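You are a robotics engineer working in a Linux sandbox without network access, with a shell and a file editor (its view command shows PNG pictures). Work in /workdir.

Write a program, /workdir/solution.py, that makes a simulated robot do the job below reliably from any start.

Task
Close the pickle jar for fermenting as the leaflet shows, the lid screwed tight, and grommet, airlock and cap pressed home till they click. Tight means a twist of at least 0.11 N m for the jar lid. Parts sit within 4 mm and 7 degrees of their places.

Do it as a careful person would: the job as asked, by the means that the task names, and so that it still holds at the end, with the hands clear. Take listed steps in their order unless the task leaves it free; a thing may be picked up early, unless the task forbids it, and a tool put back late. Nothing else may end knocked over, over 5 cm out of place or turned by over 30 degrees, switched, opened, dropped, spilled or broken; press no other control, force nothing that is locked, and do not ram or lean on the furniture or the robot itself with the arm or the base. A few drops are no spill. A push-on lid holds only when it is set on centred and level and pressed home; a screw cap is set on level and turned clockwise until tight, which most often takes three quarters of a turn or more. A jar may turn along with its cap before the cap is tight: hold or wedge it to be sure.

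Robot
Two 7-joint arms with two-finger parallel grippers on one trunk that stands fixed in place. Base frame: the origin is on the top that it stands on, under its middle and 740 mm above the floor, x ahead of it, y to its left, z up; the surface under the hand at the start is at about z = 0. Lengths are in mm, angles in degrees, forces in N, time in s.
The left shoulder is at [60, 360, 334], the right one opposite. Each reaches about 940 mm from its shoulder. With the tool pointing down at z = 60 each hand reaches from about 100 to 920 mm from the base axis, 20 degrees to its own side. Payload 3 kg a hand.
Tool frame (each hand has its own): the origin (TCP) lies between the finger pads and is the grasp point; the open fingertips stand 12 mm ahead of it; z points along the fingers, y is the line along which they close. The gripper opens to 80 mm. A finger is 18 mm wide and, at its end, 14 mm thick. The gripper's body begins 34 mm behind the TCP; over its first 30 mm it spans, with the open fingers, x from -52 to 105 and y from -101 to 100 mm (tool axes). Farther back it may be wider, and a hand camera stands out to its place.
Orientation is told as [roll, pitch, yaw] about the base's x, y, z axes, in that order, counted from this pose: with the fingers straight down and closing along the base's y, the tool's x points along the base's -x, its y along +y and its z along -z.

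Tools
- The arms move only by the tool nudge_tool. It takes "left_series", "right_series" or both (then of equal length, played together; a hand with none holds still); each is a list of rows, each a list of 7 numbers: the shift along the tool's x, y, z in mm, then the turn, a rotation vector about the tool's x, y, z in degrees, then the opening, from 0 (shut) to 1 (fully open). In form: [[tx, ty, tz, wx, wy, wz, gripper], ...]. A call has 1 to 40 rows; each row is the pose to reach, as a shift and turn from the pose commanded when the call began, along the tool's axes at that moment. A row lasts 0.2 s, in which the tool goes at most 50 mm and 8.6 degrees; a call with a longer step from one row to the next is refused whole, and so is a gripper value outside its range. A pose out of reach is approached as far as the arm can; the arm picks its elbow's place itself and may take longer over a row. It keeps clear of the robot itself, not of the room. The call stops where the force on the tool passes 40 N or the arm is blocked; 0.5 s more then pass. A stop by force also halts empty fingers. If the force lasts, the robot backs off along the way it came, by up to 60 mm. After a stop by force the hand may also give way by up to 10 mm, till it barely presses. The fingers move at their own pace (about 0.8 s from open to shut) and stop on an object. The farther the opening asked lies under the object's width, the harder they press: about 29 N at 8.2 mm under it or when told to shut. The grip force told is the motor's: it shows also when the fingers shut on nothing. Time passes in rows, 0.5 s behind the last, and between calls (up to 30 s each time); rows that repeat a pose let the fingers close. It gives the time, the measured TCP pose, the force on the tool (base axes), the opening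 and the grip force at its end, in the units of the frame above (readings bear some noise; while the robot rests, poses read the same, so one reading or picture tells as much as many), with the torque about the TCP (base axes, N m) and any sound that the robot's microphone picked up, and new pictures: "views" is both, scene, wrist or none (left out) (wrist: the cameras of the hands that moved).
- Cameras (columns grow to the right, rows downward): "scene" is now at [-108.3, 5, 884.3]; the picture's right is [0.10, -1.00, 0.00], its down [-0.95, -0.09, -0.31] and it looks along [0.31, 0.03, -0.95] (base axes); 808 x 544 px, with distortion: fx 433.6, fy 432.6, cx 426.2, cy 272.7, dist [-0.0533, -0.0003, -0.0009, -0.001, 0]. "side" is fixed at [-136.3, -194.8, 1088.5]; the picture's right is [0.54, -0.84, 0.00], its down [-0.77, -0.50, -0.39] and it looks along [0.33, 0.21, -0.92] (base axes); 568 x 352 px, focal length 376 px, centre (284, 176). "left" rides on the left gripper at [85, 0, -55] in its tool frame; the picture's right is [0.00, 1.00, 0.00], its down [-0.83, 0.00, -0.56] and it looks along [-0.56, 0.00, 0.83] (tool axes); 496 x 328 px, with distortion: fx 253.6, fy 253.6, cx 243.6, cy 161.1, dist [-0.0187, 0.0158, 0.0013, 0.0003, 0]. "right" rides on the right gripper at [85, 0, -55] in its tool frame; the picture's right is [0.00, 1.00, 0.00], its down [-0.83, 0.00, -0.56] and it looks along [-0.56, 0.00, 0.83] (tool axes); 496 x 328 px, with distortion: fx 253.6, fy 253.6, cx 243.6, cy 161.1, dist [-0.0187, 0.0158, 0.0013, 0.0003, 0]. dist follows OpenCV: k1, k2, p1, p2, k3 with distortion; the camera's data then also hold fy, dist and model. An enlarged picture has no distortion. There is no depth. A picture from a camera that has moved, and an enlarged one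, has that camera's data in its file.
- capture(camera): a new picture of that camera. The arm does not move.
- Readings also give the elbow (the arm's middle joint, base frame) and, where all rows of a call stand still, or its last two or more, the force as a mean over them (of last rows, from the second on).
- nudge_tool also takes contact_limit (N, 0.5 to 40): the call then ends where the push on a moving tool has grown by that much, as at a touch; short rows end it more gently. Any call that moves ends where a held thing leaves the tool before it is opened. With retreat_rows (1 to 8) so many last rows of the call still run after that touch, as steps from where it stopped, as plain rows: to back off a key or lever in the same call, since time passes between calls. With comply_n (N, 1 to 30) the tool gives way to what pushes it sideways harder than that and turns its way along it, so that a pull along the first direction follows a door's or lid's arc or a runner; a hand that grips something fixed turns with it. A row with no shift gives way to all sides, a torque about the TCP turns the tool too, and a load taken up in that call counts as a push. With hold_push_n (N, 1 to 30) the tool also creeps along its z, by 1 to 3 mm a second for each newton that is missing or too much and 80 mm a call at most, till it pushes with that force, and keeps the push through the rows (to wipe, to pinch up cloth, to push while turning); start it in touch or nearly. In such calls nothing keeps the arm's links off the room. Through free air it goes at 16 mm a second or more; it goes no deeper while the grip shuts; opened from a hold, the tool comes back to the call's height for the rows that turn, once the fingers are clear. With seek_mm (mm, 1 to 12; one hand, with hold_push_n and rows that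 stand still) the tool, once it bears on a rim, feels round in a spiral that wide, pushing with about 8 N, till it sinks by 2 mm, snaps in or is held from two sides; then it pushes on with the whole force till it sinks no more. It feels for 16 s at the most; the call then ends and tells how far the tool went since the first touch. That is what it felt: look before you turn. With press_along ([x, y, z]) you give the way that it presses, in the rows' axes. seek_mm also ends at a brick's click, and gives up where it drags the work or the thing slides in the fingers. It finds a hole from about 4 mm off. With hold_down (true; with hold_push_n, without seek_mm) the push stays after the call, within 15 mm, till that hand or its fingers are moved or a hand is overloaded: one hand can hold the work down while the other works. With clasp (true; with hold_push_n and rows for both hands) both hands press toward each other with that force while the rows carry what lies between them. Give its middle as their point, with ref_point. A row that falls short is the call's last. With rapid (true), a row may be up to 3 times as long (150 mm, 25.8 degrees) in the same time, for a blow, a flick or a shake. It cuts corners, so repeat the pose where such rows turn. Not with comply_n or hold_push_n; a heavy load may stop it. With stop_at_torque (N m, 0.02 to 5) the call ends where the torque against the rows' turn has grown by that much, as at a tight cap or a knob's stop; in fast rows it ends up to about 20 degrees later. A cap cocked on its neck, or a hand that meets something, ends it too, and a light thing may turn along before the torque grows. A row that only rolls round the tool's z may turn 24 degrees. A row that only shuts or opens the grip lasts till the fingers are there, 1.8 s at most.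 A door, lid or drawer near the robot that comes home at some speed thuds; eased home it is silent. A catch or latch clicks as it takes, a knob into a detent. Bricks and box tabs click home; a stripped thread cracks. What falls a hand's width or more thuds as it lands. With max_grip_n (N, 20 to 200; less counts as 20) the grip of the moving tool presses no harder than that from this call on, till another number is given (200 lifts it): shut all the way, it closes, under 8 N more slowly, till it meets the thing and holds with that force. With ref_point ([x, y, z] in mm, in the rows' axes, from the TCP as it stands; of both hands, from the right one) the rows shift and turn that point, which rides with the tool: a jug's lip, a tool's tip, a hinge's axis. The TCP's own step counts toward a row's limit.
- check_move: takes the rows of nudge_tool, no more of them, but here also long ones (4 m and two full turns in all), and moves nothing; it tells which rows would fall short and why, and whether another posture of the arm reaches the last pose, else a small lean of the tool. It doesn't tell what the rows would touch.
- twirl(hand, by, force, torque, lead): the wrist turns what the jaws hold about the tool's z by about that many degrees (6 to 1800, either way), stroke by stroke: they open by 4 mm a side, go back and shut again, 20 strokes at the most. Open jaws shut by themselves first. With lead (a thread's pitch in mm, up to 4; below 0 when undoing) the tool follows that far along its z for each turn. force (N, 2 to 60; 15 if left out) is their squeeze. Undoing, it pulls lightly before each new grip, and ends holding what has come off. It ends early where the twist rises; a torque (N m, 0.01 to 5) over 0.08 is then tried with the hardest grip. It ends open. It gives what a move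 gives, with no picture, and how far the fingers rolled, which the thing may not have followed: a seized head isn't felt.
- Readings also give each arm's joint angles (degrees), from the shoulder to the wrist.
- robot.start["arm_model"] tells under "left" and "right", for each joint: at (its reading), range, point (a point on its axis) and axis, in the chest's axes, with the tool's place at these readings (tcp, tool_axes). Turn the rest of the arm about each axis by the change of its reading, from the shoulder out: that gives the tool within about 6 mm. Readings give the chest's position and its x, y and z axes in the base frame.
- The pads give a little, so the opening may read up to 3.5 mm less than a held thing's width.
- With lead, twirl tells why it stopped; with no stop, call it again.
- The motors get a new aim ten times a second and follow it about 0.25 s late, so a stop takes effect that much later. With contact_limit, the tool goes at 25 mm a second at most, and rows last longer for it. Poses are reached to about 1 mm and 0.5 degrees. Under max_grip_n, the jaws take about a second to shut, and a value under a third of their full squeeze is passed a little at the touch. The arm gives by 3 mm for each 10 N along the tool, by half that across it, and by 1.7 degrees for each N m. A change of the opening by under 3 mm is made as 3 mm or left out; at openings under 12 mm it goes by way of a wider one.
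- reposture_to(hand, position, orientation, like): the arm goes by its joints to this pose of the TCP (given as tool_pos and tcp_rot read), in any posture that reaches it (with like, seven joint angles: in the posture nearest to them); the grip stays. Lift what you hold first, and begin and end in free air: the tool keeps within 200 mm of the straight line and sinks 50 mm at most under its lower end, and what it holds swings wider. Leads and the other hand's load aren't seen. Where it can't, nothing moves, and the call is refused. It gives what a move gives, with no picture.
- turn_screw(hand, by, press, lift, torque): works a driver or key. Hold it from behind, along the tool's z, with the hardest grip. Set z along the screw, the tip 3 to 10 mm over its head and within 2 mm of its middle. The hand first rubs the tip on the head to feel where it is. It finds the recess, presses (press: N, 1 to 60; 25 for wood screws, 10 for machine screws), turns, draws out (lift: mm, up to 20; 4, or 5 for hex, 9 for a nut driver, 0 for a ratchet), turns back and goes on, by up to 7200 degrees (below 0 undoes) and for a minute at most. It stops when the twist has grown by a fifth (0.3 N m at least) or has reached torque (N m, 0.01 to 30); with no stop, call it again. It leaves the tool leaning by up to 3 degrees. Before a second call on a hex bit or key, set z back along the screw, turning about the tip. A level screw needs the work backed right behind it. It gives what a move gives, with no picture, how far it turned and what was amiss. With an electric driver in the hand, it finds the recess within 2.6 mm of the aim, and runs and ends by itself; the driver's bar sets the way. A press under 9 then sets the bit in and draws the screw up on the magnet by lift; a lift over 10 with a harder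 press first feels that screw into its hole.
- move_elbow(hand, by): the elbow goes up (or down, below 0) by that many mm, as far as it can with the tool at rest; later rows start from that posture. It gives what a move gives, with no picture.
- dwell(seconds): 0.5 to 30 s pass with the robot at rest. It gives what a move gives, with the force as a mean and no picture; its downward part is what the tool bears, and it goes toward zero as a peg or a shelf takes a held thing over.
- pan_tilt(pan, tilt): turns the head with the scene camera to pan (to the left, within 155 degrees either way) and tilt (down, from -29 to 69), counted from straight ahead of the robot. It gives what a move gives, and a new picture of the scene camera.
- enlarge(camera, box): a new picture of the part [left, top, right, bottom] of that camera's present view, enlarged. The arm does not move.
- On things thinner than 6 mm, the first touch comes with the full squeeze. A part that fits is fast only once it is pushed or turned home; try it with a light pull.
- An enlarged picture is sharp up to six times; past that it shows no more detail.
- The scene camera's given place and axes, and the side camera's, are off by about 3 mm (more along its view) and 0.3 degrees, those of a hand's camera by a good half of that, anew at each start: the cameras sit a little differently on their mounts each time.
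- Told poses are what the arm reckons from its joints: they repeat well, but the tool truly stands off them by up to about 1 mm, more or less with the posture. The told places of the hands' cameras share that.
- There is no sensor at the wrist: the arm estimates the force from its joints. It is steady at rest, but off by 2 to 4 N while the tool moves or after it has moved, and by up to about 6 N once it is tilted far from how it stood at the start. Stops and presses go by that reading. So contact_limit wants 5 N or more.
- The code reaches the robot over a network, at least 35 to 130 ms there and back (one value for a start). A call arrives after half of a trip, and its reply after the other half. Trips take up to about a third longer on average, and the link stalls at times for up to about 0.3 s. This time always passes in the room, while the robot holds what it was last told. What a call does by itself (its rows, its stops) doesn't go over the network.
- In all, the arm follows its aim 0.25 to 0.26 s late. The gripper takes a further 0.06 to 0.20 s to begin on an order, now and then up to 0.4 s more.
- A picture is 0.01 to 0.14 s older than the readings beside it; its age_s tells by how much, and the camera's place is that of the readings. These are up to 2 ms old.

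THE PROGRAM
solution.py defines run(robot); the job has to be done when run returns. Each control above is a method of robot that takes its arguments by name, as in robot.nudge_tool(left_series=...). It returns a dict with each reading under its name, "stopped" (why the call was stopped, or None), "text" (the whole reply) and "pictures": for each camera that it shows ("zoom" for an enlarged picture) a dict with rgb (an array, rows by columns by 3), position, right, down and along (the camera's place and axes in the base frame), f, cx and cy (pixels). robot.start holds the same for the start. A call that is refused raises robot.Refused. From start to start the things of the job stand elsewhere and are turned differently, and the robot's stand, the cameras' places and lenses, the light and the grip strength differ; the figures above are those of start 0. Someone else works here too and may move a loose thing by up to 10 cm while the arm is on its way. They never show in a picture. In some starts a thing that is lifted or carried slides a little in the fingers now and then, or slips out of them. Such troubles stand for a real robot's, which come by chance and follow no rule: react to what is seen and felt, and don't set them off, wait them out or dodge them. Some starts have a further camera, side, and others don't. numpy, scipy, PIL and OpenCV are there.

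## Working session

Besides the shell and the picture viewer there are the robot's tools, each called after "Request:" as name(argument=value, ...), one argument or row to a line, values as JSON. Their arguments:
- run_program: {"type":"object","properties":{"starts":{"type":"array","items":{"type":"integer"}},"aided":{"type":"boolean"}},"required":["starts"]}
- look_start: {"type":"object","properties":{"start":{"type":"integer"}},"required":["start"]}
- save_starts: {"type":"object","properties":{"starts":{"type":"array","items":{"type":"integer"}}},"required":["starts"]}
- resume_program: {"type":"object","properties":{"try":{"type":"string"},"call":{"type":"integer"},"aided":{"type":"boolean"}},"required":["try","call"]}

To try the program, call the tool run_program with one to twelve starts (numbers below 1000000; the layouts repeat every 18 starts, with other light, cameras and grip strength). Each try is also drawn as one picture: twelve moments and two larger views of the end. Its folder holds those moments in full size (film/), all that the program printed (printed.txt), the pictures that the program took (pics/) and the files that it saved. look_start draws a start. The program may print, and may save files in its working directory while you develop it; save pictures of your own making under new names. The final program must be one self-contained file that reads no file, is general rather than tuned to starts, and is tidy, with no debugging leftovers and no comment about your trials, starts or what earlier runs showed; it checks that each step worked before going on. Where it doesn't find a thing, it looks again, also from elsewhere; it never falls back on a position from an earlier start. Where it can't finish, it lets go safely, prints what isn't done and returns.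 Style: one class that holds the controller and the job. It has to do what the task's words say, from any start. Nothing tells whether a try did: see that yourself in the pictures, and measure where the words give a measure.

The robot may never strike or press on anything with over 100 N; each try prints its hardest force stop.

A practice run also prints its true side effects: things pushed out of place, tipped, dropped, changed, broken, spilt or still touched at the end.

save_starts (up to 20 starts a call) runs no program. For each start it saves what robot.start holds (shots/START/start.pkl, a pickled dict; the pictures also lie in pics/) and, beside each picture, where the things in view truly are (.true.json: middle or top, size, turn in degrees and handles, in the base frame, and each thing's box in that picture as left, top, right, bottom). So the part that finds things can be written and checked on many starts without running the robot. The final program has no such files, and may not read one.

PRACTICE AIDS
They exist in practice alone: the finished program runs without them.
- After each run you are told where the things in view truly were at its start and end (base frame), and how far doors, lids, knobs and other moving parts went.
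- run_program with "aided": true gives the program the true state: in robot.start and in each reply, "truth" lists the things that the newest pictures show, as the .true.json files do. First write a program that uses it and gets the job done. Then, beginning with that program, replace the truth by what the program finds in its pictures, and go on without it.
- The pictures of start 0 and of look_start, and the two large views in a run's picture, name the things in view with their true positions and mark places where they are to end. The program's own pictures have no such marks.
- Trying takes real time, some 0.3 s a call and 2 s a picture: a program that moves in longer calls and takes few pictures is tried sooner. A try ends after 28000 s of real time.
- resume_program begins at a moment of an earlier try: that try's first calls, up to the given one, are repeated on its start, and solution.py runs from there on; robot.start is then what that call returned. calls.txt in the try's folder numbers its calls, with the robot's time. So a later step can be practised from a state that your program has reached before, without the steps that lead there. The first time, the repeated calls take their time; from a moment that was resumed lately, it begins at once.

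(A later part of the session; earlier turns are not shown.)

```bash
cd /workdir && cat src/g_survey.py src/g2_fallen.py
```

```text
    # ------------------------------------------------------------------ finding things

    def view(self, picture, wood=None):
        """Adds to a picture the depth at which the robot shows in it and its colours relative to the table's wood."""
        balls = [self.mast] + [np.c_[self.bulk(hand, self.joints(hand))[0], self.balls[:, 3]] for hand in HANDS]
        for hand in HANDS:
            place, axes = self.pose(hand)
            fingers = self.finger_balls(self.reading[hand + "_width"])
            balls.append(np.c_[place + fingers[:, :3] @ axes.T, fingers[:, 3] + 4])
        balls = np.vstack(balls)
        pixels, depths = self.project(picture, balls[:, :3])
        slant = np.linalg.norm(balls[:, :3] - picture["position"], axis=1) / np.maximum(depths, 1)
        cover = np.full(picture["rgb"].shape[:2], UNCOVERED, np.float32)
        for i in np.argsort(-depths):
            if depths[i] > 1.5 * balls[i, 3] + 40 and slant[i] < 1.8:
                radius = (balls[i, 3] + 2) * picture["f"] / depths[i] * np.sqrt(slant[i])
                cv2.circle(cover, tuple(pixels[i].astype(int).tolist()), int(radius) + 1, float(depths[i]), -1)
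        red, green, blue = np.moveaxis(np.log(picture["rgb"].astype(np.float32) + 6), -1, 0)
        view = dict(picture, cover=cover, colour=np.dstack([red - green, blue - green, green]))
        if wood is None:
            table = self.ground(TABLE_MIDDLE, (280, 520), 15)
            colours = self.sample(view["colour"], self.project(view, table)[0])
            woody = self.in_sight(view, table) & (np.abs(colours[..., :2] - WOOD) < WOOD_SPREAD).all(axis=-1)
            if woody.sum() < 60:
                return None
            wood = np.median(colours[woody], axis=0)
        return dict(view, colour=view["colour"] - wood, wood=wood)

    def in_sight(self, view, points):
        """Which points lie in the picture and are not hidden by the robot."""
        pixels, depths = self.project(view, points)
        return (depths > 50) & (self.sample(view["cover"], pixels) > depths)

    def cover(self, view, points):
        """Marks the part of a view that a convex thing with these points on it takes up."""
        pixels, depths = self.project(view, points)
        near = depths > 0.55 * np.linalg.norm(points - view["position"], axis=1)
        if near.sum() > 2:
            cv2.fillConvexPoly(view["cover"], cv2.convexHull(pixels[near].astype(np.int32)), 0)

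    def cover_thing(self, view, name, place, axis):
        self.cover(view, self.surface(name, place, axis, 3))

    def cover_leaflet(self, view):
        if self.leaflet is not None:
            x, y, heading = self.leaflet
            along, across = self.lattice((1, 1), 0.0625).T
            faces = np.c_[along / 2, across / 2, 1 - np.abs(across)] * LEAFLET
            self.cover(view, Rotation.from_euler("z", heading, degrees=True).apply(faces) + [x, y, 0])

    @staticmethod
    def likeness(colours, name):
        """How surely, from 0 to 1, each colour is that of the named thing rather than of wood or anything else."""
        own, wood = (np.exp(-0.5 * (((colours - mean) / spread) ** 2).sum(-1))
                     for mean, spread in (COLOURS[name], COLOURS["wood"]))
        return (own / (own + (name != "wood") * wood + 0.05)).astype(np.float32)

    def layer(self, view, name, ground, height):
        """On a level grid at this height: where the view sees, and where it sees the thing's colour and wood."""
        points = ground + height * UP
        seen = self.in_sight(view, points).astype(np.float32)
        colours = self.sample(view["colour"], self.project(view, points)[0])
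        own = np.max([self.likeness(colours, part) for part in [name] + self.stack * (name == "jar")], axis=0)
        return np.dstack([seen, seen * own, seen * self.likeness(colours, "wood")])

    @staticmethod
    def ground(middle, spans, step):
        """A grid of points on the table."""
        x, y = (centre + np.arange(-span, span + 1, step) for centre, span in zip(middle, spans))
        return np.dstack(np.meshgrid(x, y, [0.0], indexing="ij")).reshape(len(x), len(y), 3)

    @staticmethod
    def average(image, mask):
        return cv2.filter2D(image, -1, (mask / mask.sum()).astype(np.float32), borderType=cv2.BORDER_CONSTANT)

    def search(self, views, name, middle=TABLE_MIDDLE, spans=TABLE_SPANS, heights=()):
        """Where the views best show a patch of a thing's colour and size with wood round it, and how well."""
        radius, heights = SLICES[name][0], heights or SLICES[name][1]
        step = 2.5 if radius < 20 else 4.0
        ground = self.ground(middle, spans, step) + PARTS["lid"].seat * (name == self.vessel() == "lid") * UP
        distance = np.linalg.norm(self.ground((0, 0), [step * ((radius + 18) // step)] * 2, step), axis=-1)
        total, weight = 0, 0.25
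        for view in views:
            layers = np.array([self.layer(view, name, ground, height) for height in heights])
            layers = np.dstack([layers[..., :2].min(axis=0), layers[..., 0].min(axis=0) * layers[..., 2].max(axis=0)])
            inside = self.average(layers, distance < radius - 1)
            ring = self.average(layers, (distance > radius + 4) & (distance < radius + 16))
            sight = inside[..., 0] ** 2 * np.clip(ring[..., 0], 0, 1) ** 0.5
            inside, ring = (part / (part[..., :1] + 0.01) for part in (inside, ring))
            total = total + sight * (inside[..., 1] - ring[..., 1]) * (0.25 + 0.75 * ring[..., 2])
            weight = weight + sight
        score = total / weight
        best = np.unravel_index(score.argmax(), score.shape)
        return ground[best] + FOOT_HEIGHTS.get(name, 0) * UP, score[best]

    def search_leaflet(self, views):
        """The place and heading near the jar at which the views best show the folded leaflet with wood round it."""
        jar = self.search(views, "jar")[0]
        ground, local = self.ground(jar[:2], [LEAFLET_RANGE + 240] * 2, 10), self.ground((0, 0), (270, 270), 10)
        shares = np.array([0.02, 0.3, 0.6, 0.85])
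        layers = np.array([[self.layer(view, "leaflet", ground, share * LEAFLET[2]) for view in views] for share in shares])
        paper = (layers @ [1, 1, -3]).sum(axis=1) / (layers[..., 0].sum(axis=1) + 0.5)
        wood, near = layers[0, ..., 2].max(axis=0), np.linalg.norm(ground - jar, axis=-1) < LEAFLET_RANGE
        found = []
        for heading in range(0, 180, 4):
            along, across = np.moveaxis(np.abs(Rotation.from_euler("z", -heading, degrees=True).apply(
                local.reshape(-1, 3)).reshape(local.shape)[..., :2]) - np.divide(LEAFLET[:2], 2), -1, 0)
            score = np.mean([self.average(level, np.maximum(along, across + share * LEAFLET[1] / 2) < 0)
                             for share, level in zip(shares, paper)], axis=0)
            score = score * self.average(wood, np.abs(np.maximum(along, across) - 20) < 15) * near
            best = np.unravel_index(score.argmax(), score.shape)
            found.append((score[best], *ground[best][:2], heading))
        return max(found)[1:]

    def picture(self, camera):
        picture = self.call("capture", camera=camera)["pictures"][camera]
        return self.mounted(camera, picture) if camera in HANDS else picture

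    def look(self, cameras):
        """New views of these cameras, as far as they show the table, with a held part covered."""
        views = [view for view in map(self.view, map(self.picture, cameras)) if view is not None]
        for view in views if self.held else ():
            self.cover_thing(view, *self.held_part())
        return views

    def covered(self, views, names):
        """Copies of the views with the leaflet and these things covered."""
        views = [dict(view, cover=view["cover"].copy()) for view in views]
        for view in views:
            self.cover_leaflet(view)
            for name in self.things.keys() & names:
                self.cover_thing(view, name, *self.things[name])
        return views

    def fixed_cameras(self):
        return [camera for camera in self.robot.start["pictures"] if camera not in HANDS]

    def look_from(self, spot):
        """Points a hand's camera straight down from a spot high above the table and gives its view."""
        hands = [self.held[0]] if self.held else HANDS
        turns = [(self.rotation(0, CAMERA_PITCH, yaw), abs(yaw) / 20) for yaw in (0, -15, 15, -60, 60, 180)]
        offset = self.mounts[hands[0]]["position"]
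        plan = self.approach(self.plan(hands, [(spot - axes @ offset, axes, cost, 0 * UP) for axes, cost in turns]))
        return self.look([plan["hand"]]) if plan else []

    def survey(self, wanted):
        """Looks over the table, from further places if need be, till the wanted things are found."""
        first = self.leaflet is None
        self.views = self.look_from(np.array(LOOKOUTS[0], float))
        for count, spot in enumerate(LOOKOUTS[1:]):
            self.views += self.look_from(np.array(spot, float)) + self.look(self.fixed_cameras())
            if first:
                self.leaflet = self.search_leaflet(self.views)
            found = self.find_things(1 - 0.1 * count)
            missing = [name for name in wanted if name not in found]
            if not missing and count >= self.attempt - 1:
                return
        raise RuntimeError("this was not found: " + ", ".join(missing))

    def vessel(self):
        """The thing by which the jar is best seen from above."""
        return "lid" if "lid" in self.stack else "jar"

    def loose(self):
        """The jar and the parts that stand about, the largest first."""
        taken = ["jar", *self.stack, self.stray, self.held and self.held[1]]
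        return [self.vessel()] + [name for name in SLICES if name not in taken]

    def spot(self, views, name, others, strictness, *area):
        """Where the views show a thing clearly enough once the others are covered, or None."""
        stack = ["jar"] + self.stack if name != self.vessel() else []
        place, score = self.search(self.covered(views, others + stack), name, *area)
        return place if score > strictness * (JAR_SIGHTED if name == self.vessel() else SIGHTED) else None

    def find_things(self, strictness):
        """Searches the survey's views for the jar and the loose parts and gives those that show."""
        found = []
        for name in self.loose():
            area = (self.things["grommet"][0][:2], (75, 75)) if name == "airlock" and "grommet" in found else ()
            place = self.spot(self.views, name, found, strictness * (0.75 if area else 1), *area)
            if place is not None:
                self.note(name, place)
                found.append(name)
        if {"grommet", "airlock"} <= set(found):
            self.things["block"] = ((self.things["grommet"][0] + self.things["airlock"][0]) / 2 * [1, 1, 0], UP)
        return found

    def note(self, name, place):
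        """Notes where a thing stands, and with it those that it stands together with."""
        stack = ["jar"] + self.stack
        company = stack if name in stack and name != "press" else ["block"] * (name == "airlock" != self.stray)
        was, axis = self.things.get(name, (place, UP))
        for other in self.things.keys() & company:
            self.things[other] = (self.things[other][0] + (place - was) * [1, 1, 0], UP)
        self.things[name] = (place, axis)

    def glance(self, hand):
        """Looks whether the things in a hand's view are still in their places, and tells if one has been moved."""
        views, moved = self.look([hand]), False
        for name in self.loose() if views else ():
            was, others = self.things[name][0], [other for other in self.loose() if other != name]
            place = self.spot(views, name, others, 1.25, was[:2], (125, 125))
            top = was + (SLICES[name][1][-1] - FOOT_HEIGHTS.get(name, 0)) * UP
            if (place is not None and np.linalg.norm((place - was)[:2]) > (28 if name == self.vessel() else 20)
                    and self.in_sight(self.covered(views, others)[0], top)):
                self.note(name, place)
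                moved = True
        return moved

    def zoom(self, hand, points, radius):
        """An enlarged picture, from a hand's camera, of all that lies within this radius of the points."""
        camera = self.mounted(hand, self.robot.start["pictures"][hand])
        size = np.array(camera["rgb"].shape[1::-1])
        pixels, depths = self.project(camera, np.array(points))
        reach = (radius * camera["f"] / np.maximum(depths, 30))[:, None] * 1.1
        box = np.clip([(pixels - reach).min(axis=0), (pixels + reach).max(axis=0)], 0, size).astype(int)
        if (box[1] - box[0]).min() < 12:
            raise RuntimeError(f"what the {hand} camera should see is out of its view")
        return self.mounted(hand, self.call("enlarge", camera=hand, box=box.ravel().tolist())["pictures"]["zoom"])

    def close_up(self, hand, name, place, axis, margin):
        """An enlarged picture of a thing, or of the top of a tall one."""
        radius, height = self.extent(name)
        return self.zoom(hand, place + np.outer([max(height - 90, 0), height], axis), radius + margin)

    def pinpoint(self, hand, name, span, rise=0.0, trust=0.0):
        """Measures a standing thing's place in a close-up and gives it, with how well the outline fits."""
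        place, axis = self.things[name]
        others = [self.held_part()] if self.held else []
        # Of a bell in the airlock the top still shows, through the cup's mouth.
        others += [(other, self.things[other][0] - 8 * (name == "bell") * UP, UP) for other in self.stack if other != name]
        freedoms, spans = (np.r_[SLIDE, RAISE], (span, span, rise)) if rise else (SLIDE, (span, span))
        picture = self.close_up(hand, name, place, axis, span + 3)
        place, _, quality = self.fit(picture, name, place, axis, freedoms, spans, others, trust)
        return place, quality

    def held_part(self):
        """The name, place and axis of the part in the hand."""
        hand, name, offset, axis = self.held
        place, axes = self.pose(hand)
        return name, place + axes @ offset, axes @ axis

    def check_held(self):
        hand, name = self.held[:2]
        if abs(self.reading[hand + "_width"] - PARTS[name].width) > 7:
            self.held = None
            raise RuntimeError(f"the {name} is not in the {hand} hand")

    def measure_held(self, strict=True):
        """Measures in a close-up how the held part sits between the fingers."""
        self.check_held()
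        hand = self.held[0]
        name, place, axis = self.held_part()
        tool, axes = self.pose(hand)
        picture = self.close_up(hand, name, place, axis, 10)
        swing = axes[:, 1] / max(self.extent(name)[0], self.extent(name)[1] / 2)
        freedoms, spans = [np.r_[axes[:, 0], 0, 0, 0], np.r_[axes[:, 2], 0, 0, 0], np.r_[0, 0, 0, swing]], (7, 7, 5)
        if name == "grommet":
            # Squeezed flat between black pads, it shows too little for more than how far it has slid down.
            picture["right"] = picture["right"] * min((self.reading[hand + "_width"] + 2) / (2 * self.extent(name)[0]), 1)
            freedoms, spans = RAISE, (4,)
        place, axis, quality = self.fit(picture, name, place, axis, freedoms, spans, trust=TRUST)
        if quality > (GLASS_FITS if name == "airlock" else FITS) or name == "grommet":
            self.held = (hand, name, (place - tool) @ axes, axis @ axes)
        elif strict:
            raise RuntimeError(f"the {name} does not sit in the {hand} hand as it should")

    # ------------------------------------------------------------------ finding a fallen part

    @staticmethod
    def floor(point):
        """The height of what a fallen part rests on if its bulk is at this point: the block or the table."""
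        return BLOCK_HEIGHT * (point[2] > BLOCK_HEIGHT + 1)

    def look_round(self, name, spot):
        """Slanting close-ups of a spot from all sides that a hand can get to."""
        views, mount = [], self.mounts["right"]
        aim = mount["position"] + 190 * mount["along"]
        for side in range(0, 360, 90):
            turns = [(self.rotation(0, tilt, side + yaw), abs(tilt + 18) + abs(yaw) / 3)
                     for tilt in (-18, -5, 15) for yaw in range(-30, 31, 15)]
            options = [(spot - axes @ aim, axes, cost, 0 * UP) for axes, cost in turns]
            plan = self.approach(self.plan(HANDS, options, FULL_OPENING))
            if plan:
                hand = plan["hand"]
                self.grip(hand, FULL_OPENING)
                self.descend(hand, plan["place"], plan["axes"])
                views += [self.view(self.zoom(hand, [spot], 45 + TUMBLERS[name][0]), view["wood"])
                          for view in self.look([hand])]
        return views

    def densest(self, views, name, near):
        """The middle of the largest lump near a spot that has a part's colour in all the views that see it."""
        points = near + self.lattice((50, 50, 50), 2.5)
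        seen, own = np.moveaxis([self.layer(view, name, points[None], 0)[0, :, :2] for view in views], -1, 0)
        lump = (seen.sum(axis=0) >= 2) & (own >= 0.5 * seen).all(axis=0) & (points[:, 2] > 0)
        return points[gaussian_filter(lump.reshape(41, 41, 41) * 1.0, self.extent(name)[0] / 4).argmax()]

    def stencil(self, view, name, centre):
        """A small square of a close-up round this centre: where it sees, and where it shows the part's colour."""
        middle, depth = self.project(view, centre)
        gain = 56 * depth / view["f"] / (np.hypot(self.extent(name)[0], TUMBLERS[name][0]) + 8)
        pixels = middle + (np.dstack(np.mgrid[-64:64, -64:64][::-1]) + PIXEL_MIDDLE) / gain
        seen = np.float32(self.sample(view["cover"], pixels) > 0.9 * UNCOVERED)
        own = seen * np.clip(2.5 * self.likeness(self.sample(view["colour"], pixels), name) - 0.5, 0, 1)
        patches = cv2.connectedComponents(np.uint8(own > 0))[1]
        own *= np.isin(patches, patches[52:76, 52:76])
        cx, cy = ([view["cx"], view["cy"]] - middle) * gain + 64
        return dict(view, f=view["f"] * gain, fy=view["f"] * gain, cx=cx, cy=cy, seen=seen, own=own)

    def overlap(self, stencils, name, centre, axis, floor):
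        """How well, from 0 to 1, a part's silhouette covers the patches of its colour in the stencils."""
        bodies = self.surface(name, centre - TUMBLERS[name][0] * axis, axis).reshape(len(SHAPES[name][0]), -1, 3)
        bodies[..., 2] = np.maximum(bodies[..., 2], floor - 1)
        shared, joined = 0, 1
        for stencil in stencils:
            mask = np.zeros_like(stencil["seen"])
            for pixels in self.project(stencil, bodies)[0]:
                cv2.fillConvexPoly(mask, cv2.convexHull(np.int32(16 * (pixels - PIXEL_MIDDLE))), 1, shift=4)
            shared += (mask * stencil["own"]).sum()
            joined += np.maximum(mask * stencil["seen"], stencil["own"]).sum()
        return shared / joined

    def fit_silhouette(self, views, name, centre):
        """The centre and axis at which a part best covers its colour in the views, and how well it does."""
        stencils, floor, fits = [self.stencil(view, name, centre) for view in views], self.floor(centre), []
        guesses = Rotation.random(200, 0).apply(UP)
        for guess in sorted(guesses, key=lambda axis: -self.overlap(stencils, name, centre, axis, floor)):
            if len(fits) < 16 and all(guess @ fit[3] < 0.8 for fit in fits):
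                swings = np.linalg.svd(guess[None])[2][1:] / 15

                def pose(values):
                    return centre + values[:3], self.unit(guess + values[3:] @ swings)

                best = minimize(lambda values: -self.overlap(stencils, name, *pose(values), floor), np.zeros(5),
                                method="Nelder-Mead",
                                options=dict(initial_simplex=3 * np.eye(6)[:, 1:], xatol=0.15, fatol=1e-3))
                fits.append((*pose(best.x), -best.fun, guess))
        return max(fits, key=lambda fit: fit[2])[:3]

    def end_light(self, views, name, centre, outward):
        """How much brighter than its side one end of a hollow part looks; its mouth looks darker."""
        radius, height = self.extent(name)
        across = np.linalg.svd(outward[None])[2][1:]
        disc = centre + height / 2 * outward + self.lattice((0.7, 0.7), 0.1) @ across * (radius - 3)
        lights = []
        for view in views:
            toward = self.unit(view["position"] - centre)
            if toward @ outward > 0.3 and self.in_sight(view, disc).all():
                around = Rotation.from_rotvec(np.outer(np.linspace(-0.9, 0.9, 15), outward))
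                side = centre + radius * around.apply(self.unit(across @ toward) @ across)
                end_red, side_red = (self.sample(view["colour"], self.project(view, points)[0]) @ [1, 0, 1]
                                     for points in (disc, side))
                lights.append(np.percentile(end_red, 25) - np.median(side_red))
        return np.mean(lights) if lights else MOUTH_SHADE * (1 + 2.5 * np.hypot(*outward[:2]))

    def locate(self, name, near):
        """Looks from all sides whether a light part lies near a spot, and if so notes how it lies."""
        views = self.covered(self.look_round(name, near), self.things.keys() - {name, "block"})
        if len(views) < 2:
            return False
        centre, axis, quality = self.fit_silhouette(views, name, self.densest(views, name, near))
        if abs(axis[2]) > np.cos(np.radians(22)):
            axis = np.sign(axis[2]) * UP
        if name in HOLLOW:
            axis = max((axis, -axis), key=lambda head: self.end_light(views, name, centre, head))
        place = centre - TUMBLERS[name][0] * axis
        if not self.floor(centre):
            place[2] -= np.clip(self.surface(name, place, axis)[:, 2].min() - 0.5, -3, 3)
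        if quality > OVERLAPS:
            self.things[name] = (place, axis)
        return quality > OVERLAPS

    def find_stray(self, name):
        """Tries the likeliest spots of the survey for a light part that may have fallen, and tells if it is there."""
        views = self.covered(self.views, self.things.keys() - {name, "block"} | set(self.stack))
        for _ in range(3):
            finds = [(*self.search(views, name, heights=[height]), height) for height in (12, 24, 36, 66)]
            place, score, height = max(finds, key=lambda find: find[1])
            if score > SIGHTED / 3 and self.locate(name, np.r_[place[:2], height]):
                return True
            for view in views:
                self.cover(view, np.r_[place[:2], height] + self.lattice((30, 30, 10), 10))
        return False
```

Request:
run_program(
  starts=[52,53,54,55,56,57,58,59,60,61,62,63],
  aided=true,
)

```text
start 52: the program ran to its end; ended at 1012 s after 603 calls; force stops 0; side effects: none; picture: runs/021_start52/film.png
truly, at the start (base frame, mm): pickle jar middle [157.0, 11.0, 85.0], turned -79.0 degrees; pickle press middle [193.0, 223.0, 20.0], turned -92.0 degrees; stoneware weight middle [85.0, -154.0, 15.0], turned -75.0 degrees; airlock bell middle [250.0, 321.0, 22.0], turned -67.0 degrees; jar lid middle [44.0, 195.0, 17.0], turned -97.0 degrees; rubber grommet middle [189.0, -163.0, 29.0], turned -96.0 degrees; airlock middle [182.0, -224.0, 49.0], turned -96.0 degrees; dust cap middle [202.0, -308.0, 7.0], turned -52.0 degrees; leaflet middle [402.0, 399.0, 133.0], turned -83.0 degrees; parts block middle [186.0, -194.0, 14.0], turned -96.0 degrees
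truly, at the end (base frame, mm): pickle jar middle [153.0, 15.0, 85.0], turned -87.0 degrees; pickle press middle [154.0, 16.0, 145.0], turned -102.0 degrees; stoneware weight middle [154.0, 17.0, 142.0], turned 17.0 degrees; airlock bell middle [-8.0, 268.0, 11.0], turned 79.0 degrees; jar lid middle [153.0, 15.0, 174.0], turned 84.0 degrees; rubber grommet middle [153.0, 15.0, 192.0], turned 99.0 degrees; airlock middle [153.0, 15.0, 222.0], turned 22.0 degrees; dust cap middle [202.0, -308.0, 7.0], turned -52.0 degrees; leaflet middle [404.0, 399.0, 133.0], turned -83.0 degrees
Stopped, because there is no free spot for the bell. Not done: bell, cap
real 2892 attempts ['grommet', 'airlock', 'airlock', 'airlock', 'bell', 'bell', 'bell', 'bell'] ['snap', 'snap', 'thud']

start 53: the program ran to its end; ended at 1404 s after 834 calls; force stops 0; side effects: none; picture: runs/021_start53/film.png
truly, at the start (base frame, mm): pickle jar middle [178.0, 1.0, 85.0], turned -101.0 degrees; pickle press middle [310.0, 201.0, 20.0], turned -56.0 degrees; stoneware weight middle [105.0, -114.0, 15.0], turned -80.0 degrees; airlock bell middle [259.0, 284.0, 22.0], turned -96.0 degrees; jar lid middle [109.0, 137.0, 17.0], turned -70.0 degrees; rubber grommet middle [343.0, -121.0, 29.0], turned -96.0 degrees; airlock middle [336.0, -183.0, 49.0], turned -96.0 degrees; dust cap middle [114.0, -189.0, 7.0], turned -88.0 degrees; leaflet middle [504.0, 241.0, 133.0], turned -96.0 degrees
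truly, at the end (base frame, mm): pickle jar middle [176.0, 2.0, 85.0], turned -103.0 degrees; pickle press middle [179.0, 2.0, 145.0], turned -60.0 degrees; stoneware weight middle [179.0, 3.0, 142.0], turned -28.0 degrees; airlock bell middle [301.0, -102.0, 11.0], turned -11.0 degrees; jar lid middle [176.0, 2.0, 174.0], turned 79.0 degrees; rubber grommet middle [176.0, 2.0, 192.0], turned 153.0 degrees; airlock middle [176.0, 2.0, 222.0], turned -48.0 degrees; dust cap middle [114.0, -189.0, 7.0], turned -88.0 degrees; leaflet middle [505.0, 241.0, 133.0], turned -96.0 degrees
Stopped, because there is no free spot for the bell. Not done: bell, cap
real 4115 attempts ['grommet', 'grommet', 'airlock', 'bell', 'bell', 'bell', 'bell'] ['snap', 'snap', 'thud']

start 54: the program ran to its end; ended at 1114 s after 633 calls; force stops 0; side effects: none; picture: runs/021_start54/film.png
truly, at the start (base frame, mm): pickle jar middle [163.0, -6.0, 85.0], turned -72.0 degrees; pickle press middle [198.0, 158.0, 20.0], turned -67.0 degrees; stoneware weight middle [103.0, -148.0, 15.0], turned -62.0 degrees; airlock bell middle [226.0, 256.0, 22.0], turned -84.0 degrees; jar lid middle [82.0, 215.0, 17.0], turned -102.0 degrees; rubber grommet middle [239.0, -144.0, 29.0], turned -74.0 degrees; airlock middle [256.0, -204.0, 49.0], turned -74.0 degrees; dust cap middle [-1.0, -196.0, 7.0], turned -63.0 degrees; leaflet middle [443.0, 295.0, 133.0], turned -97.0 degrees
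truly, at the end (base frame, mm): pickle jar middle [159.0, -1.0, 85.0], turned -80.0 degrees; pickle press middle [159.0, 1.0, 145.0], turned -53.0 degrees; stoneware weight middle [159.0, 2.0, 142.0], turned -39.0 degrees; airlock bell middle [127.0, 63.0, 11.0], turned 58.0 degrees; jar lid middle [159.0, -1.0, 174.0], turned 87.0 degrees; rubber grommet middle [159.0, -2.0, 192.0], turned -63.0 degrees; airlock middle [159.0, -2.0, 222.0], turned 75.0 degrees; dust cap middle [-1.0, -196.0, 7.0], turned -63.0 degrees; leaflet middle [444.0, 295.0, 133.0], turned -97.0 degrees
Stopped, because there is no free spot for the bell. Not done: bell, cap
real 3130 attempts ['grommet', 'airlock', 'bell', 'bell', 'bell', 'bell'] ['snap', 'snap', 'thud, t']

start 55: the program ran to its end; ended at 915 s after 515 calls; force stops 0; side effects: none; picture: runs/021_start55/film.png
truly, at the start (base frame, mm): pickle jar middle [165.0, 52.0, 85.0], turned -113.0 degrees; pickle press middle [211.0, 209.0, 20.0], turned -86.0 degrees; stoneware weight middle [129.0, -106.0, 15.0], turned -120.0 degrees; airlock bell middle [162.0, 293.0, 22.0], turned -100.0 degrees; jar lid middle [52.0, 213.0, 17.0], turned -62.0 degrees; rubber grommet middle [249.0, -158.0, 29.0], turned -97.0 degrees; airlock middle [241.0, -219.0, 49.0], turned -97.0 degrees; dust cap middle [57.0, -234.0, 7.0], turned -118.0 degrees; leaflet middle [421.0, 316.0, 133.0], turned -93.0 degrees
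truly, at the end (base frame, mm): pickle jar middle [165.0, 55.0, 85.0], turned -120.0 degrees; pickle press middle [165.0, 56.0, 145.0], turned -88.0 degrees; stoneware weight middle [165.0, 56.0, 142.0], turned -98.0 degrees; airlock bell middle [162.0, 293.0, 22.0], turned -100.0 degrees; jar lid middle [165.0, 55.0, 174.0], turned 141.0 degrees; rubber grommet middle [165.0, 55.0, 192.0], turned -55.0 degrees; airlock middle [264.0, 681.0, 41.0], turned -30.0 degrees; dust cap middle [57.0, -234.0, 7.0], turned -118.0 degrees
truly, parts that move: white pizza box inner wall turns from 90 (shut) to 0 (open) degrees: 0 at the start, 0 to 0 on the way, 0 at the end
Stopped, because there is no free spot for the airlock. Not done: airlock, bell, cap
real 2634 attempts ['grommet', 'airlock', 'airlock', 'airlock', 'airlock'] ['snap']

start 56: the program ran to its end; ended at 944 s after 572 calls; force stops 0; side effects: none; picture: runs/021_start56/film.png
truly, at the start (base frame, mm): pickle jar middle [173.0, 55.0, 85.0], turned -116.0 degrees; pickle press middle [230.0, 177.0, 20.0], turned -90.0 degrees; stoneware weight middle [138.0, -184.0, 15.0], turned -95.0 degrees; airlock bell middle [166.0, 321.0, 22.0], turned -81.0 degrees; jar lid middle [24.0, 122.0, 17.0], turned -64.0 degrees; rubber grommet middle [342.0, -94.0, 29.0], turned -62.0 degrees; airlock middle [371.0, -149.0, 49.0], turned -62.0 degrees; dust cap middle [-5.0, -168.0, 7.0], turned -54.0 degrees; leaflet middle [432.0, 312.0, 133.0], turned -100.0 degrees
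truly, at the end (base frame, mm): pickle jar middle [171.0, 59.0, 85.0], turned -122.0 degrees; pickle press middle [172.0, 61.0, 145.0], turned -95.0 degrees; stoneware weight middle [172.0, 61.0, 142.0], turned -85.0 degrees; airlock bell middle [166.0, 321.0, 22.0], turned -81.0 degrees; jar lid middle [171.0, 59.0, 174.0], turned 71.0 degrees; airlock middle [171.0, 59.0, 222.0], turned 70.0 degrees; dust cap middle [-5.0, -168.0, 7.0], turned -54.0 degrees; leaflet middle [432.0, 312.0, 133.0], turned -100.0 degrees
Stopped, because no hand can reach the bell. Not done: bell, cap
real 2545 attempts ['lid', 'grommet', 'airlock', 'bell', 'bell', 'bell', 'bell'] ['snap', 'snap']

start 57: the program ran to its end; ended at 746 s after 471 calls; force stops 0; side effects: none; picture: runs/021_start57/film.png
truly, at the start (base frame, mm): pickle jar middle [140.0, 48.0, 85.0], turned -72.0 degrees; pickle press middle [248.0, 177.0, 20.0], turned -100.0 degrees; stoneware weight middle [185.0, -183.0, 15.0], turned -102.0 degrees; airlock bell middle [256.0, 333.0, 22.0], turned -62.0 degrees; jar lid middle [13.0, 197.0, 17.0], turned -108.0 degrees; rubber grommet middle [282.0, -107.0, 29.0], turned -67.0 degrees; airlock middle [307.0, -164.0, 49.0], turned -67.0 degrees; dust cap middle [58.0, -163.0, 7.0], turned -64.0 degrees; leaflet middle [424.0, 283.0, 133.0], turned -92.0 degrees
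truly, at the end (base frame, mm): pickle jar middle [138.0, 51.0, 85.0], turned -83.0 degrees; pickle press middle [140.0, 55.0, 145.0], turned -20.0 degrees; stoneware weight middle [140.0, 55.0, 142.0], turned 141.0 degrees; airlock bell middle [253.0, 378.0, 11.0], turned 162.0 degrees; jar lid middle [138.0, 51.0, 174.0], turned 113.0 degrees; rubber grommet middle [138.0, 51.0, 192.0], turned 99.0 degrees; airlock middle [138.0, 51.0, 222.0], turned -22.0 degrees; dust cap middle [58.0, -163.0, 7.0], turned -64.0 degrees; leaflet middle [427.0, 283.0, 133.0], turned -92.0 degrees
Stopped, because there is no free spot for the bell. Not done: bell, cap
real 2239 attempts ['grommet', 'airlock', 'bell', 'bell', 'bell', 'bell'] ['snap', 'snap', 'thud']

start 58: the program ran to its end; ended at 963 s after 582 calls; force stops 0; side effects: none; picture: runs/021_start58/film.png
truly, at the start (base frame, mm): pickle jar middle [190.0, -10.0, 85.0], turned -107.0 degrees; pickle press middle [307.0, 155.0, 20.0], turned -114.0 degrees; stoneware weight middle [140.0, -182.0, 15.0], turned -111.0 degrees; airlock bell middle [44.0, 239.0, 22.0], turned -106.0 degrees; jar lid middle [75.0, 144.0, 17.0], turned -110.0 degrees; rubber grommet middle [268.0, -192.0, 29.0], turned -94.0 degrees; airlock middle [263.0, -254.0, 49.0], turned -94.0 degrees; dust cap middle [152.0, -273.0, 7.0], turned -68.0 degrees; leaflet middle [514.0, 272.0, 133.0], turned -90.0 degrees
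truly, at the end (base frame, mm): pickle jar middle [189.0, -10.0, 85.0], turned -107.0 degrees; pickle press middle [189.0, -9.0, 145.0], turned -104.0 degrees; stoneware weight middle [189.0, -9.0, 142.0], turned -154.0 degrees; airlock bell middle [44.0, 240.0, 22.0], turned -106.0 degrees; jar lid middle [189.0, -10.0, 174.0], turned 84.0 degrees; rubber grommet middle [189.0, -10.0, 192.0], turned 110.0 degrees; airlock middle [189.0, -10.0, 222.0], turned -46.0 degrees; dust cap middle [152.0, -273.0, 7.0], turned -68.0 degrees
Stopped, because the bell was not found again. Not done: bell, cap
real 2659 attempts ['grommet', 'airlock', 'airlock', 'bell', 'bell', 'bell', 'bell'] ['snap', 'snap', 'pop', 'snap']

start 59: the program ran to its end; ended at 675 s after 416 calls; force stops 0; side effects: none; picture: runs/021_start59/film.png
truly, at the start (base frame, mm): pickle jar middle [114.0, -169.0, 85.0], turned 63.0 degrees; pickle press middle [-45.0, -179.0, 20.0], turned 100.0 degrees; stoneware weight middle [235.0, -16.0, 15.0], turned 90.0 degrees; airlock bell middle [176.0, -425.0, 22.0], turned 96.0 degrees; jar lid middle [286.0, -315.0, 17.0], turned 96.0 degrees; rubber grommet middle [121.0, 104.0, 29.0], turned 119.0 degrees; airlock middle [91.0, 158.0, 49.0], turned 119.0 degrees; dust cap middle [213.0, 127.0, 7.0], turned 85.0 degrees
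truly, at the end (base frame, mm): pickle jar middle [116.0, -172.0, 85.0], turned 60.0 degrees; pickle press middle [115.0, -173.0, 145.0], turned 61.0 degrees; stoneware weight middle [115.0, -174.0, 142.0], turned 77.0 degrees; airlock bell middle [176.0, -425.0, 22.0], turned 96.0 degrees; jar lid middle [116.0, -172.0, 174.0], turned -100.0 degrees; rubber grommet middle [116.0, -172.0, 192.0], turned 81.0 degrees; airlock middle [-90.0, 255.0, 16.0], turned 143.0 degrees; dust cap middle [213.0, 127.0, 7.0], turned 85.0 degrees
Stopped, because the airlock was not found again. Not done: airlock, bell, cap
real 2008 attempts ['grommet', 'airlock', 'airlock', 'airlock', 'airlock'] ['snap']

start 60: the program ran to its end; ended at 1085 s after 668 calls; force stops 1, the hardest at 41 N; side effects: none; picture: runs/021_start60/film.png
truly, at the start (base frame, mm): pickle jar middle [196.0, 41.0, 85.0], turned -111.0 degrees; pickle press middle [138.0, 211.0, 20.0], turned -122.0 degrees; stoneware weight middle [68.0, -139.0, 15.0], turned -80.0 degrees; airlock bell middle [292.0, 226.0, 22.0], turned -107.0 degrees; jar lid middle [8.0, 204.0, 17.0], turned -87.0 degrees; rubber grommet middle [217.0, -109.0, 29.0], turned -76.0 degrees; airlock middle [232.0, -170.0, 49.0], turned -76.0 degrees; dust cap middle [101.0, -222.0, 7.0], turned -89.0 degrees; leaflet middle [491.0, 338.0, 133.0], turned -99.0 degrees
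truly, at the end (base frame, mm): pickle jar middle [199.0, 39.0, 85.0], turned -116.0 degrees; pickle press middle [197.0, 38.0, 145.0], turned -128.0 degrees; stoneware weight middle [197.0, 37.0, 142.0], turned -60.0 degrees; airlock bell middle [203.0, 98.0, 11.0], turned 77.0 degrees; jar lid middle [199.0, 39.0, 174.0], turned 36.0 degrees; rubber grommet middle [199.0, 39.0, 192.0], turned -129.0 degrees; airlock middle [199.0, 39.0, 222.0], turned -15.0 degrees; dust cap middle [101.0, -222.0, 7.0], turned -89.0 degrees; leaflet middle [494.0, 338.0, 133.0], turned -99.0 degrees
Stopped, because there is no free spot for the bell. Not done: bell, cap
real 3114 attempts ['grommet', 'airlock', 'airlock', 'airlock', 'bell', 'bell', 'bell', 'bell'] ['snap', 'snap', 'thud']

start 61: the program ran to its end; ended at 895 s after 601 calls; force stops 1, the hardest at 40 N; side effects: none; picture: runs/021_start61/film.png
truly, at the start (base frame, mm): pickle jar middle [229.0, 28.0, 85.0], turned -102.0 degrees; pickle press middle [224.0, 167.0, 20.0], turned -89.0 degrees; stoneware weight middle [145.0, -97.0, 15.0], turned -79.0 degrees; airlock bell middle [138.0, 247.0, 22.0], turned -92.0 degrees; jar lid middle [53.0, 183.0, 17.0], turned -107.0 degrees; rubber grommet middle [282.0, -114.0, 29.0], turned -106.0 degrees; airlock middle [265.0, -174.0, 49.0], turned -106.0 degrees; dust cap middle [-10.0, -231.0, 7.0], turned -59.0 degrees; leaflet middle [422.0, 408.0, 133.0], turned -96.0 degrees; parts block middle [273.0, -145.0, 14.0], turned -106.0 degrees
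truly, at the end (base frame, mm): pickle jar middle [230.0, 39.0, 85.0], turned -125.0 degrees; pickle press middle [233.0, 42.0, 145.0], turned -57.0 degrees; airlock bell middle [155.0, 236.0, 22.0], turned -91.0 degrees; jar lid middle [230.0, 39.0, 174.0], turned 36.0 degrees; rubber grommet middle [230.0, 39.0, 192.0], turned 100.0 degrees; airlock middle [230.0, 39.0, 222.0], turned -147.0 degrees; dust cap middle [-10.0, -231.0, 7.0], turned -59.0 degrees; leaflet middle [422.0, 408.0, 133.0], turned -96.0 degrees
Stopped, because there is no free spot for the bell. Not done: bell, cap
real 2511 attempts ['grommet', 'airlock', 'bell', 'bell', 'bell', 'bell'] ['snap', 'snap']

start 62: the program ran to its end; ended at 713 s after 412 calls; force stops 3, the hardest at 50 N; side effects: pickles grommet on the floor; picture: runs/021_start62/film.png
truly, at the start (base frame, mm): pickle jar middle [404.0, 225.0, 85.0], turned 100.0 degrees; pickle press middle [382.0, 39.0, 20.0], turned 88.0 degrees; stoneware weight middle [401.0, 432.0, 15.0], turned 60.0 degrees; airlock bell middle [452.0, -109.0, 22.0], turned 61.0 degrees; jar lid middle [515.0, 97.0, 17.0], turned 85.0 degrees; rubber grommet middle [264.0, 328.0, 29.0], turned 111.0 degrees; airlock middle [242.0, 386.0, 49.0], turned 111.0 degrees; dust cap middle [342.0, 568.0, 7.0], turned 58.0 degrees; parts block middle [252.0, 358.0, 14.0], turned 111.0 degrees
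truly, at the end (base frame, mm): pickle jar middle [406.0, 224.0, 85.0], turned 92.0 degrees; pickle press middle [406.0, 224.0, 145.0], turned 126.0 degrees; stoneware weight middle [406.0, 225.0, 142.0], turned 19.0 degrees; airlock bell middle [452.0, -109.0, 22.0], turned 61.0 degrees; jar lid middle [406.0, 224.0, 174.0], turned -145.0 degrees; rubber grommet middle [260.0, -224.0, -729.0], turned 143.0 degrees; airlock middle [242.0, 386.0, 49.0], turned 111.0 degrees; dust cap middle [342.0, 568.0, 7.0], turned 58.0 degrees
Stopped, because the left hand does not get where it should (stopped in row 10 (left hand): the force on the tool passed its limit at 50 N (the readings are from after the stop); the commanded pose is now the measured one). Not done: grommet, airlock, bell, cap
real 2006 attempts ['press', 'grommet', 'grommet', 'grommet', 'grommet'] ['thud', 'thud', 'thud, t', 'thud', 'thud']

start 63: the program ran to its end; ended at 803 s after 520 calls; force stops 0; side effects: none; picture: runs/021_start63/film.png
truly, at the start (base frame, mm): pickle jar middle [195.0, 5.0, 85.0], turned -62.0 degrees; pickle press middle [190.0, 131.0, 20.0], turned -73.0 degrees; stoneware weight middle [53.0, -207.0, 15.0], turned -92.0 degrees; airlock bell middle [197.0, 256.0, 22.0], turned -99.0 degrees; jar lid middle [65.0, 193.0, 17.0], turned -108.0 degrees; rubber grommet middle [320.0, -77.0, 29.0], turned -64.0 degrees; airlock middle [347.0, -133.0, 49.0], turned -64.0 degrees; dust cap middle [182.0, -356.0, 7.0], turned -115.0 degrees; leaflet middle [458.0, 284.0, 133.0], turned -76.0 degrees; parts block middle [334.0, -106.0, 14.0], turned -64.0 degrees
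truly, at the end (base frame, mm): pickle jar middle [194.0, 10.0, 85.0], turned -71.0 degrees; pickle press middle [194.0, 11.0, 145.0], turned 159.0 degrees; stoneware weight middle [194.0, 11.0, 142.0], turned -125.0 degrees; airlock bell middle [289.0, 5.0, 11.0], turned 48.0 degrees; jar lid middle [194.0, 10.0, 174.0], turned 88.0 degrees; rubber grommet middle [194.0, 10.0, 192.0], turned -156.0 degrees; airlock middle [194.0, 10.0, 222.0], turned -22.0 degrees; dust cap middle [182.0, -356.0, 7.0], turned -115.0 degrees; leaflet middle [458.0, 284.0, 133.0], turned -76.0 degrees
Stopped, because there is no free spot for the bell. Not done: bell, cap
real 2392 attempts ['grommet', 'airlock', 'bell', 'bell', 'bell', 'bell'] ['snap', 'snap', 'thud, t']
```

```bash
cd /workdir && for s in 52 53 54 55; do echo "#### $s"; grep -E "^(==|!!)|SIL|END|LOCATE|SLANT|DROPPED|WAY" runs/021_start$s/log.txt | awk '/DROPPED/{f=1} f' | cut -c1-170 | uniq | head -75; done
```

```text
#### 52
   DROPPED grommet
!! mount RuntimeError('the grommet is not in the left hand')
== recover grommet
== survey
   SIL072 grommet 4 views [187.5, -162.5, 31.0] [189.3, -162.5, 29.6] tilt 5 q 0.91
   LOCATE grommet True [190.0, -162.5, 36.0] tilt 0 err [0.3, 0.5, -1.4] tilt 0
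== mount grommet
== pick_up grommet
== insert grommet
== inspect left grommet
== mount airlock
== pick_up airlock
   DROPPED airlock
!! mount RuntimeError('the airlock is not in the left hand')
== recover airlock
== survey
   SIL099 airlock 4 views [427.5, -37.5, 16.5] [425.0, -35.5, 15.7] tilt 90 q 0.91
   LOCATE airlock True [440.0, -45.0, 24.0] tilt 90 err [-0.1, 0.3, 0.8] tilt 90
== mount airlock
== pick_up airlock
== insert airlock
!! insert RuntimeError('the lid does not stand where it was seen')
!! mount RuntimeError('the lid does not stand where it was seen')
== recover airlock
== survey
== mount airlock
== insert airlock
!! insert RuntimeError('the lid does not stand where it was seen')
!! mount RuntimeError('the lid does not stand where it was seen')
== recover airlock
== set_down
   SLANT 50 lean 90
== survey
   SIL133 airlock 4 views [400.0, -40.0, 16.5] [397.7, -37.7, 16.3] tilt 90 q 0.91
   LOCATE airlock True [410.0, -50.0, 24.0] tilt 90 err [0.5, 0.5, 0.7] tilt 90
== mount airlock
== pick_up airlock
== insert airlock
   SLANT 40 lean 0
== inspect right airlock
== mount bell
== pick_up bell
   DROPPED bell
!! mount RuntimeError('the bell is not in the right hand')
== recover bell
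== survey
   SIL156 bell 2 views [250.0, 322.5, 23.5] [250.2, 322.1, 21.2] tilt 178 q 0.95
   END [-0.0, -0.0, -1.0] -0.10
   END [0.0, 0.0, 1.0] 0.50
   LOCATE bell True [250.0, 322.5, 36.0] tilt 0 err [0.2, 1.1, -2.0] tilt 0
== mount bell
== pick_up bell
== set_down
!! set_down RuntimeError('there is no free spot for the bell')
!! mount RuntimeError('there is no free spot for the bell')
== recover bell
== survey
== mount bell
== set_down
!! set_down RuntimeError('there is no free spot for the bell')
!! mount RuntimeError('there is no free spot for the bell')
== recover bell
== set_down
!! set_down RuntimeError('there is no free spot for the bell')
!! recover RuntimeError('there is no free spot for the bell')
== recover bell
== set_down
!! set_down RuntimeError('there is no free spot for the bell')
!! recover RuntimeError('there is no free spot for the bell')
== retire
== set_down
!! set_down RuntimeError('there is no free spot for the bell')
#### 53
   DROPPED grommet
!! mount RuntimeError('the grommet is not in the right hand')
== recover grommet
== survey
   SIL067 grommet 4 views [267.5, 265.0, 7.0] [266.7, 264.5, 6.7] tilt 177 q 0.91
   LOCATE grommet True [267.5, 262.5, 12.0] tilt 180 err [-1.3, 0.5, -0.6] tilt 180
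== mount grommet
== pick_up grommet
== set_down
   SLANT 130 lean 100
   SIL079 grommet 4 views [78.7, 185.6, 10.4] [79.6, 184.3, 10.0] tilt 63 q 0.91
   LOCATE grommet True [71.2, 185.6, 12.9] tilt 63 err [-0.9, 0.3, 0.8] tilt 59
== pick_up grommet
== set_down
   SLANT 73 lean 90
   SIL091 grommet 4 views [88.2, 172.6, 12.1] [89.1, 171.7, 10.4] tilt 90 q 0.91
   LOCATE grommet True [88.2, 172.6, 12.1] tilt 90 err [-1.3, 1.1, 0.9] tilt 90
== pick_up grommet
== set_down
   SLANT 70 lean 90
   SIL103 grommet 4 views [88.2, 171.9, 11.1] [88.1, 172.3, 10.4] tilt 89 q 0.91
   LOCATE grommet True [88.2, 171.9, 11.1] tilt 89 err [-1.3, 0.7, 0.9] tilt 90
== pick_up grommet
== set_down
   SLANT 70 lean 90
   SIL115 grommet 4 views [88.1, 171.7, 11.7] [88.8, 171.7, 10.1] tilt 91 q 0.90
   LOCATE grommet True [88.1, 171.7, 11.7] tilt 91 err [-0.6, 0.2, 1.0] tilt 90
!! mount RuntimeError('the grommet cannot be taken the right way up')
== recover grommet
== survey
   SIL127 grommet 4 views [87.5, 172.5, 12.0] [88.8, 171.6, 10.7] tilt 90 q 0.91
   LOCATE grommet True [92.5, 172.5, 12.0] tilt 90 err [-0.6, 0.1, 0.9] tilt 90
== mount grommet
== pick_up grommet
== set_down
   SLANT 65 lean 12
   SIL139 grommet 4 views [141.1, 200.2, 11.5] [140.6, 200.3, 10.4] tilt 3 q 0.89
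   LOCATE grommet True [141.1, 200.2, 11.5] tilt 0 err [-1.4, 0.3, -0.4] tilt 0
== pick_up grommet
== insert grommet
== inspect right grommet
== mount airlock
== pick_up airlock
   DROPPED airlock
!! mount RuntimeError('the airlock is not in the left hand')
== recover airlock
== survey
   SIL165 airlock 4 views [335.0, -182.5, 68.5] [335.2, -182.8, 62.7] tilt 0 q 0.85
   LOCATE airlock True [335.0, -180.0, 66.0] tilt 0 err [-0.8, 0.2, 0.7] tilt 0
== mount airlock
== pick_up airlock
== insert airlock
== inspect left airlock
== mount bell
== pick_up bell
   DROPPED bell
!! mount RuntimeError('the bell is not in the right hand')
== recover bell
== survey
   SIL191 bell 4 views [272.5, 250.0, 12.0] [268.8, 256.2, 10.6] tilt 90 q 0.89
   END [-0.4, 0.9, -0.0] -1.04
   END [0.4, -0.9, 0.0] -0.71
   LOCATE bell True [262.5, 270.0, 12.0] tilt 90 err [-1.4, 0.7, 0.5] tilt 90
== mount bell
== pick_up bell
== set_down
!! set_down RuntimeError('there is no free spot for the bell')
!! mount RuntimeError('there is no free spot for the bell')
== recover bell
== survey
== mount bell
== set_down
!! set_down RuntimeError('there is no free spot for the bell')
!! mount RuntimeError('there is no free spot for the bell')
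== recover bell
#### 54
   DROPPED grommet
!! mount RuntimeError('the grommet is not in the left hand')
== recover grommet
== survey
   SIL068 grommet 4 views [417.5, -75.0, 7.0] [418.8, -74.3, 7.8] tilt 179 q 0.92
   LOCATE grommet True [417.5, -72.5, 12.0] tilt 180 err [-0.2, -0.3, -0.6] tilt 180
== mount grommet
== pick_up grommet
== set_down
   SLANT 130 lean 100
   SIL080 grommet 4 views [319.3, -19.0, 10.5] [319.7, -16.8, 10.7] tilt 58 q 0.90
   LOCATE grommet True [311.8, -11.5, 13.0] tilt 58 err [-0.2, -0.1, 0.9] tilt 59
== pick_up grommet
== set_down
   SLANT 53 lean 90
   SIL092 grommet 4 views [324.3, -23.3, 11.6] [324.3, -22.9, 10.3] tilt 58 q 0.89
   LOCATE grommet True [329.3, -25.8, 14.1] tilt 58 err [0.9, 1.0, 0.9] tilt 59
== pick_up grommet
== insert grommet
== tamp grommet
== inspect left grommet
== mount airlock
== pick_up airlock
   DROPPED airlock
!! mount RuntimeError('the airlock is not in the left hand')
== recover airlock
== survey
   SIL121 airlock 4 views [367.5, -47.5, 16.5] [367.0, -46.7, 16.0] tilt 90 q 0.91
   LOCATE airlock True [380.0, -55.0, 24.0] tilt 90 err [-0.3, -0.2, 0.7] tilt 90
== mount airlock
== pick_up airlock
== insert airlock
   SLANT 39 lean 0
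== inspect left airlock
== mount bell
== pick_up bell
   DROPPED bell
!! mount RuntimeError('the bell is not in the right hand')
== recover bell
== survey
   SIL146 bell 4 views [227.5, 257.5, 23.5] [226.3, 257.1, 21.2] tilt 178 q 0.94
   END [-0.0, -0.0, -1.0] -0.10
   END [0.0, 0.0, 1.0] 0.44
   LOCATE bell True [227.5, 255.0, 36.0] tilt 0 err [0.3, 1.1, -2.0] tilt 0
== mount bell
== pick_up bell
== set_down
!! set_down RuntimeError('there is no free spot for the bell')
!! mount RuntimeError('there is no free spot for the bell')
== recover bell
== survey
== mount bell
== set_down
!! set_down RuntimeError('there is no free spot for the bell')
!! mount RuntimeError('there is no free spot for the bell')
== recover bell
== set_down
!! set_down RuntimeError('there is no free spot for the bell')
!! recover RuntimeError('there is no free spot for the bell')
== recover bell
== set_down
!! set_down RuntimeError('there is no free spot for the bell')
!! recover RuntimeError('there is no free spot for the bell')
== retire
== set_down
!! set_down RuntimeError('there is no free spot for the bell')
#### 55
   DROPPED grommet
!! mount RuntimeError('the grommet is not in the left hand')
== recover grommet
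== survey
   SIL067 grommet 4 views [250.0, -157.5, 36.0] [249.6, -158.3, 36.9] tilt 72 q 0.93
   LOCATE grommet True [252.5, -160.0, 36.0] tilt 72 err [-0.2, 0.1, -0.7] tilt 71
== mount grommet
== pick_up grommet
== insert grommet
   SLANT 17 lean 0
== tamp grommet
== inspect left grommet
== mount airlock
== pick_up airlock
   DROPPED airlock
!! mount RuntimeError('the airlock is not in the left hand')
== recover airlock
== survey
   SIL095 airlock 4 views [392.5, -40.0, 17.0] [390.9, -37.8, 16.0] tilt 89 q 0.90
   LOCATE airlock True [410.0, -45.0, 12.0] tilt 89 err [0.3, 0.5, 0.6] tilt 90
== mount airlock
== pick_up airlock
== insert airlock
!! insert RuntimeError('the lid does not stand where it was seen')
!! mount RuntimeError('the lid does not stand where it was seen')
== recover airlock
== survey
== mount airlock
== insert airlock
!! insert RuntimeError('the airlock does not sit in the left hand as it should')
!! mount RuntimeError('the airlock does not sit in the left hand as it should')
== recover airlock
== set_down
   SLANT 48 lean 90
== survey
   LOCATE airlock False [140.0, -352.5, 66.0] [347.0, -50.0, 16.0] 90
   SIL129 airlock 4 views [357.5, -60.0, 17.0] [356.6, -59.6, 15.5] tilt 91 q 0.90
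   LOCATE airlock True [375.0, -75.0, 12.0] tilt 91 err [0.2, -0.6, 1.0] tilt 90
== mount airlock
== pick_up airlock
== insert airlock
!! insert RuntimeError('the lid does not stand where it was seen')
!! mount RuntimeError('the lid does not stand where it was seen')
== recover airlock
== set_down
!! set_down RuntimeError('there is no free spot for the airlock')
!! recover RuntimeError('there is no free spot for the airlock')
== retire
== set_down
!! set_down RuntimeError('there is no free spot for the airlock')
```

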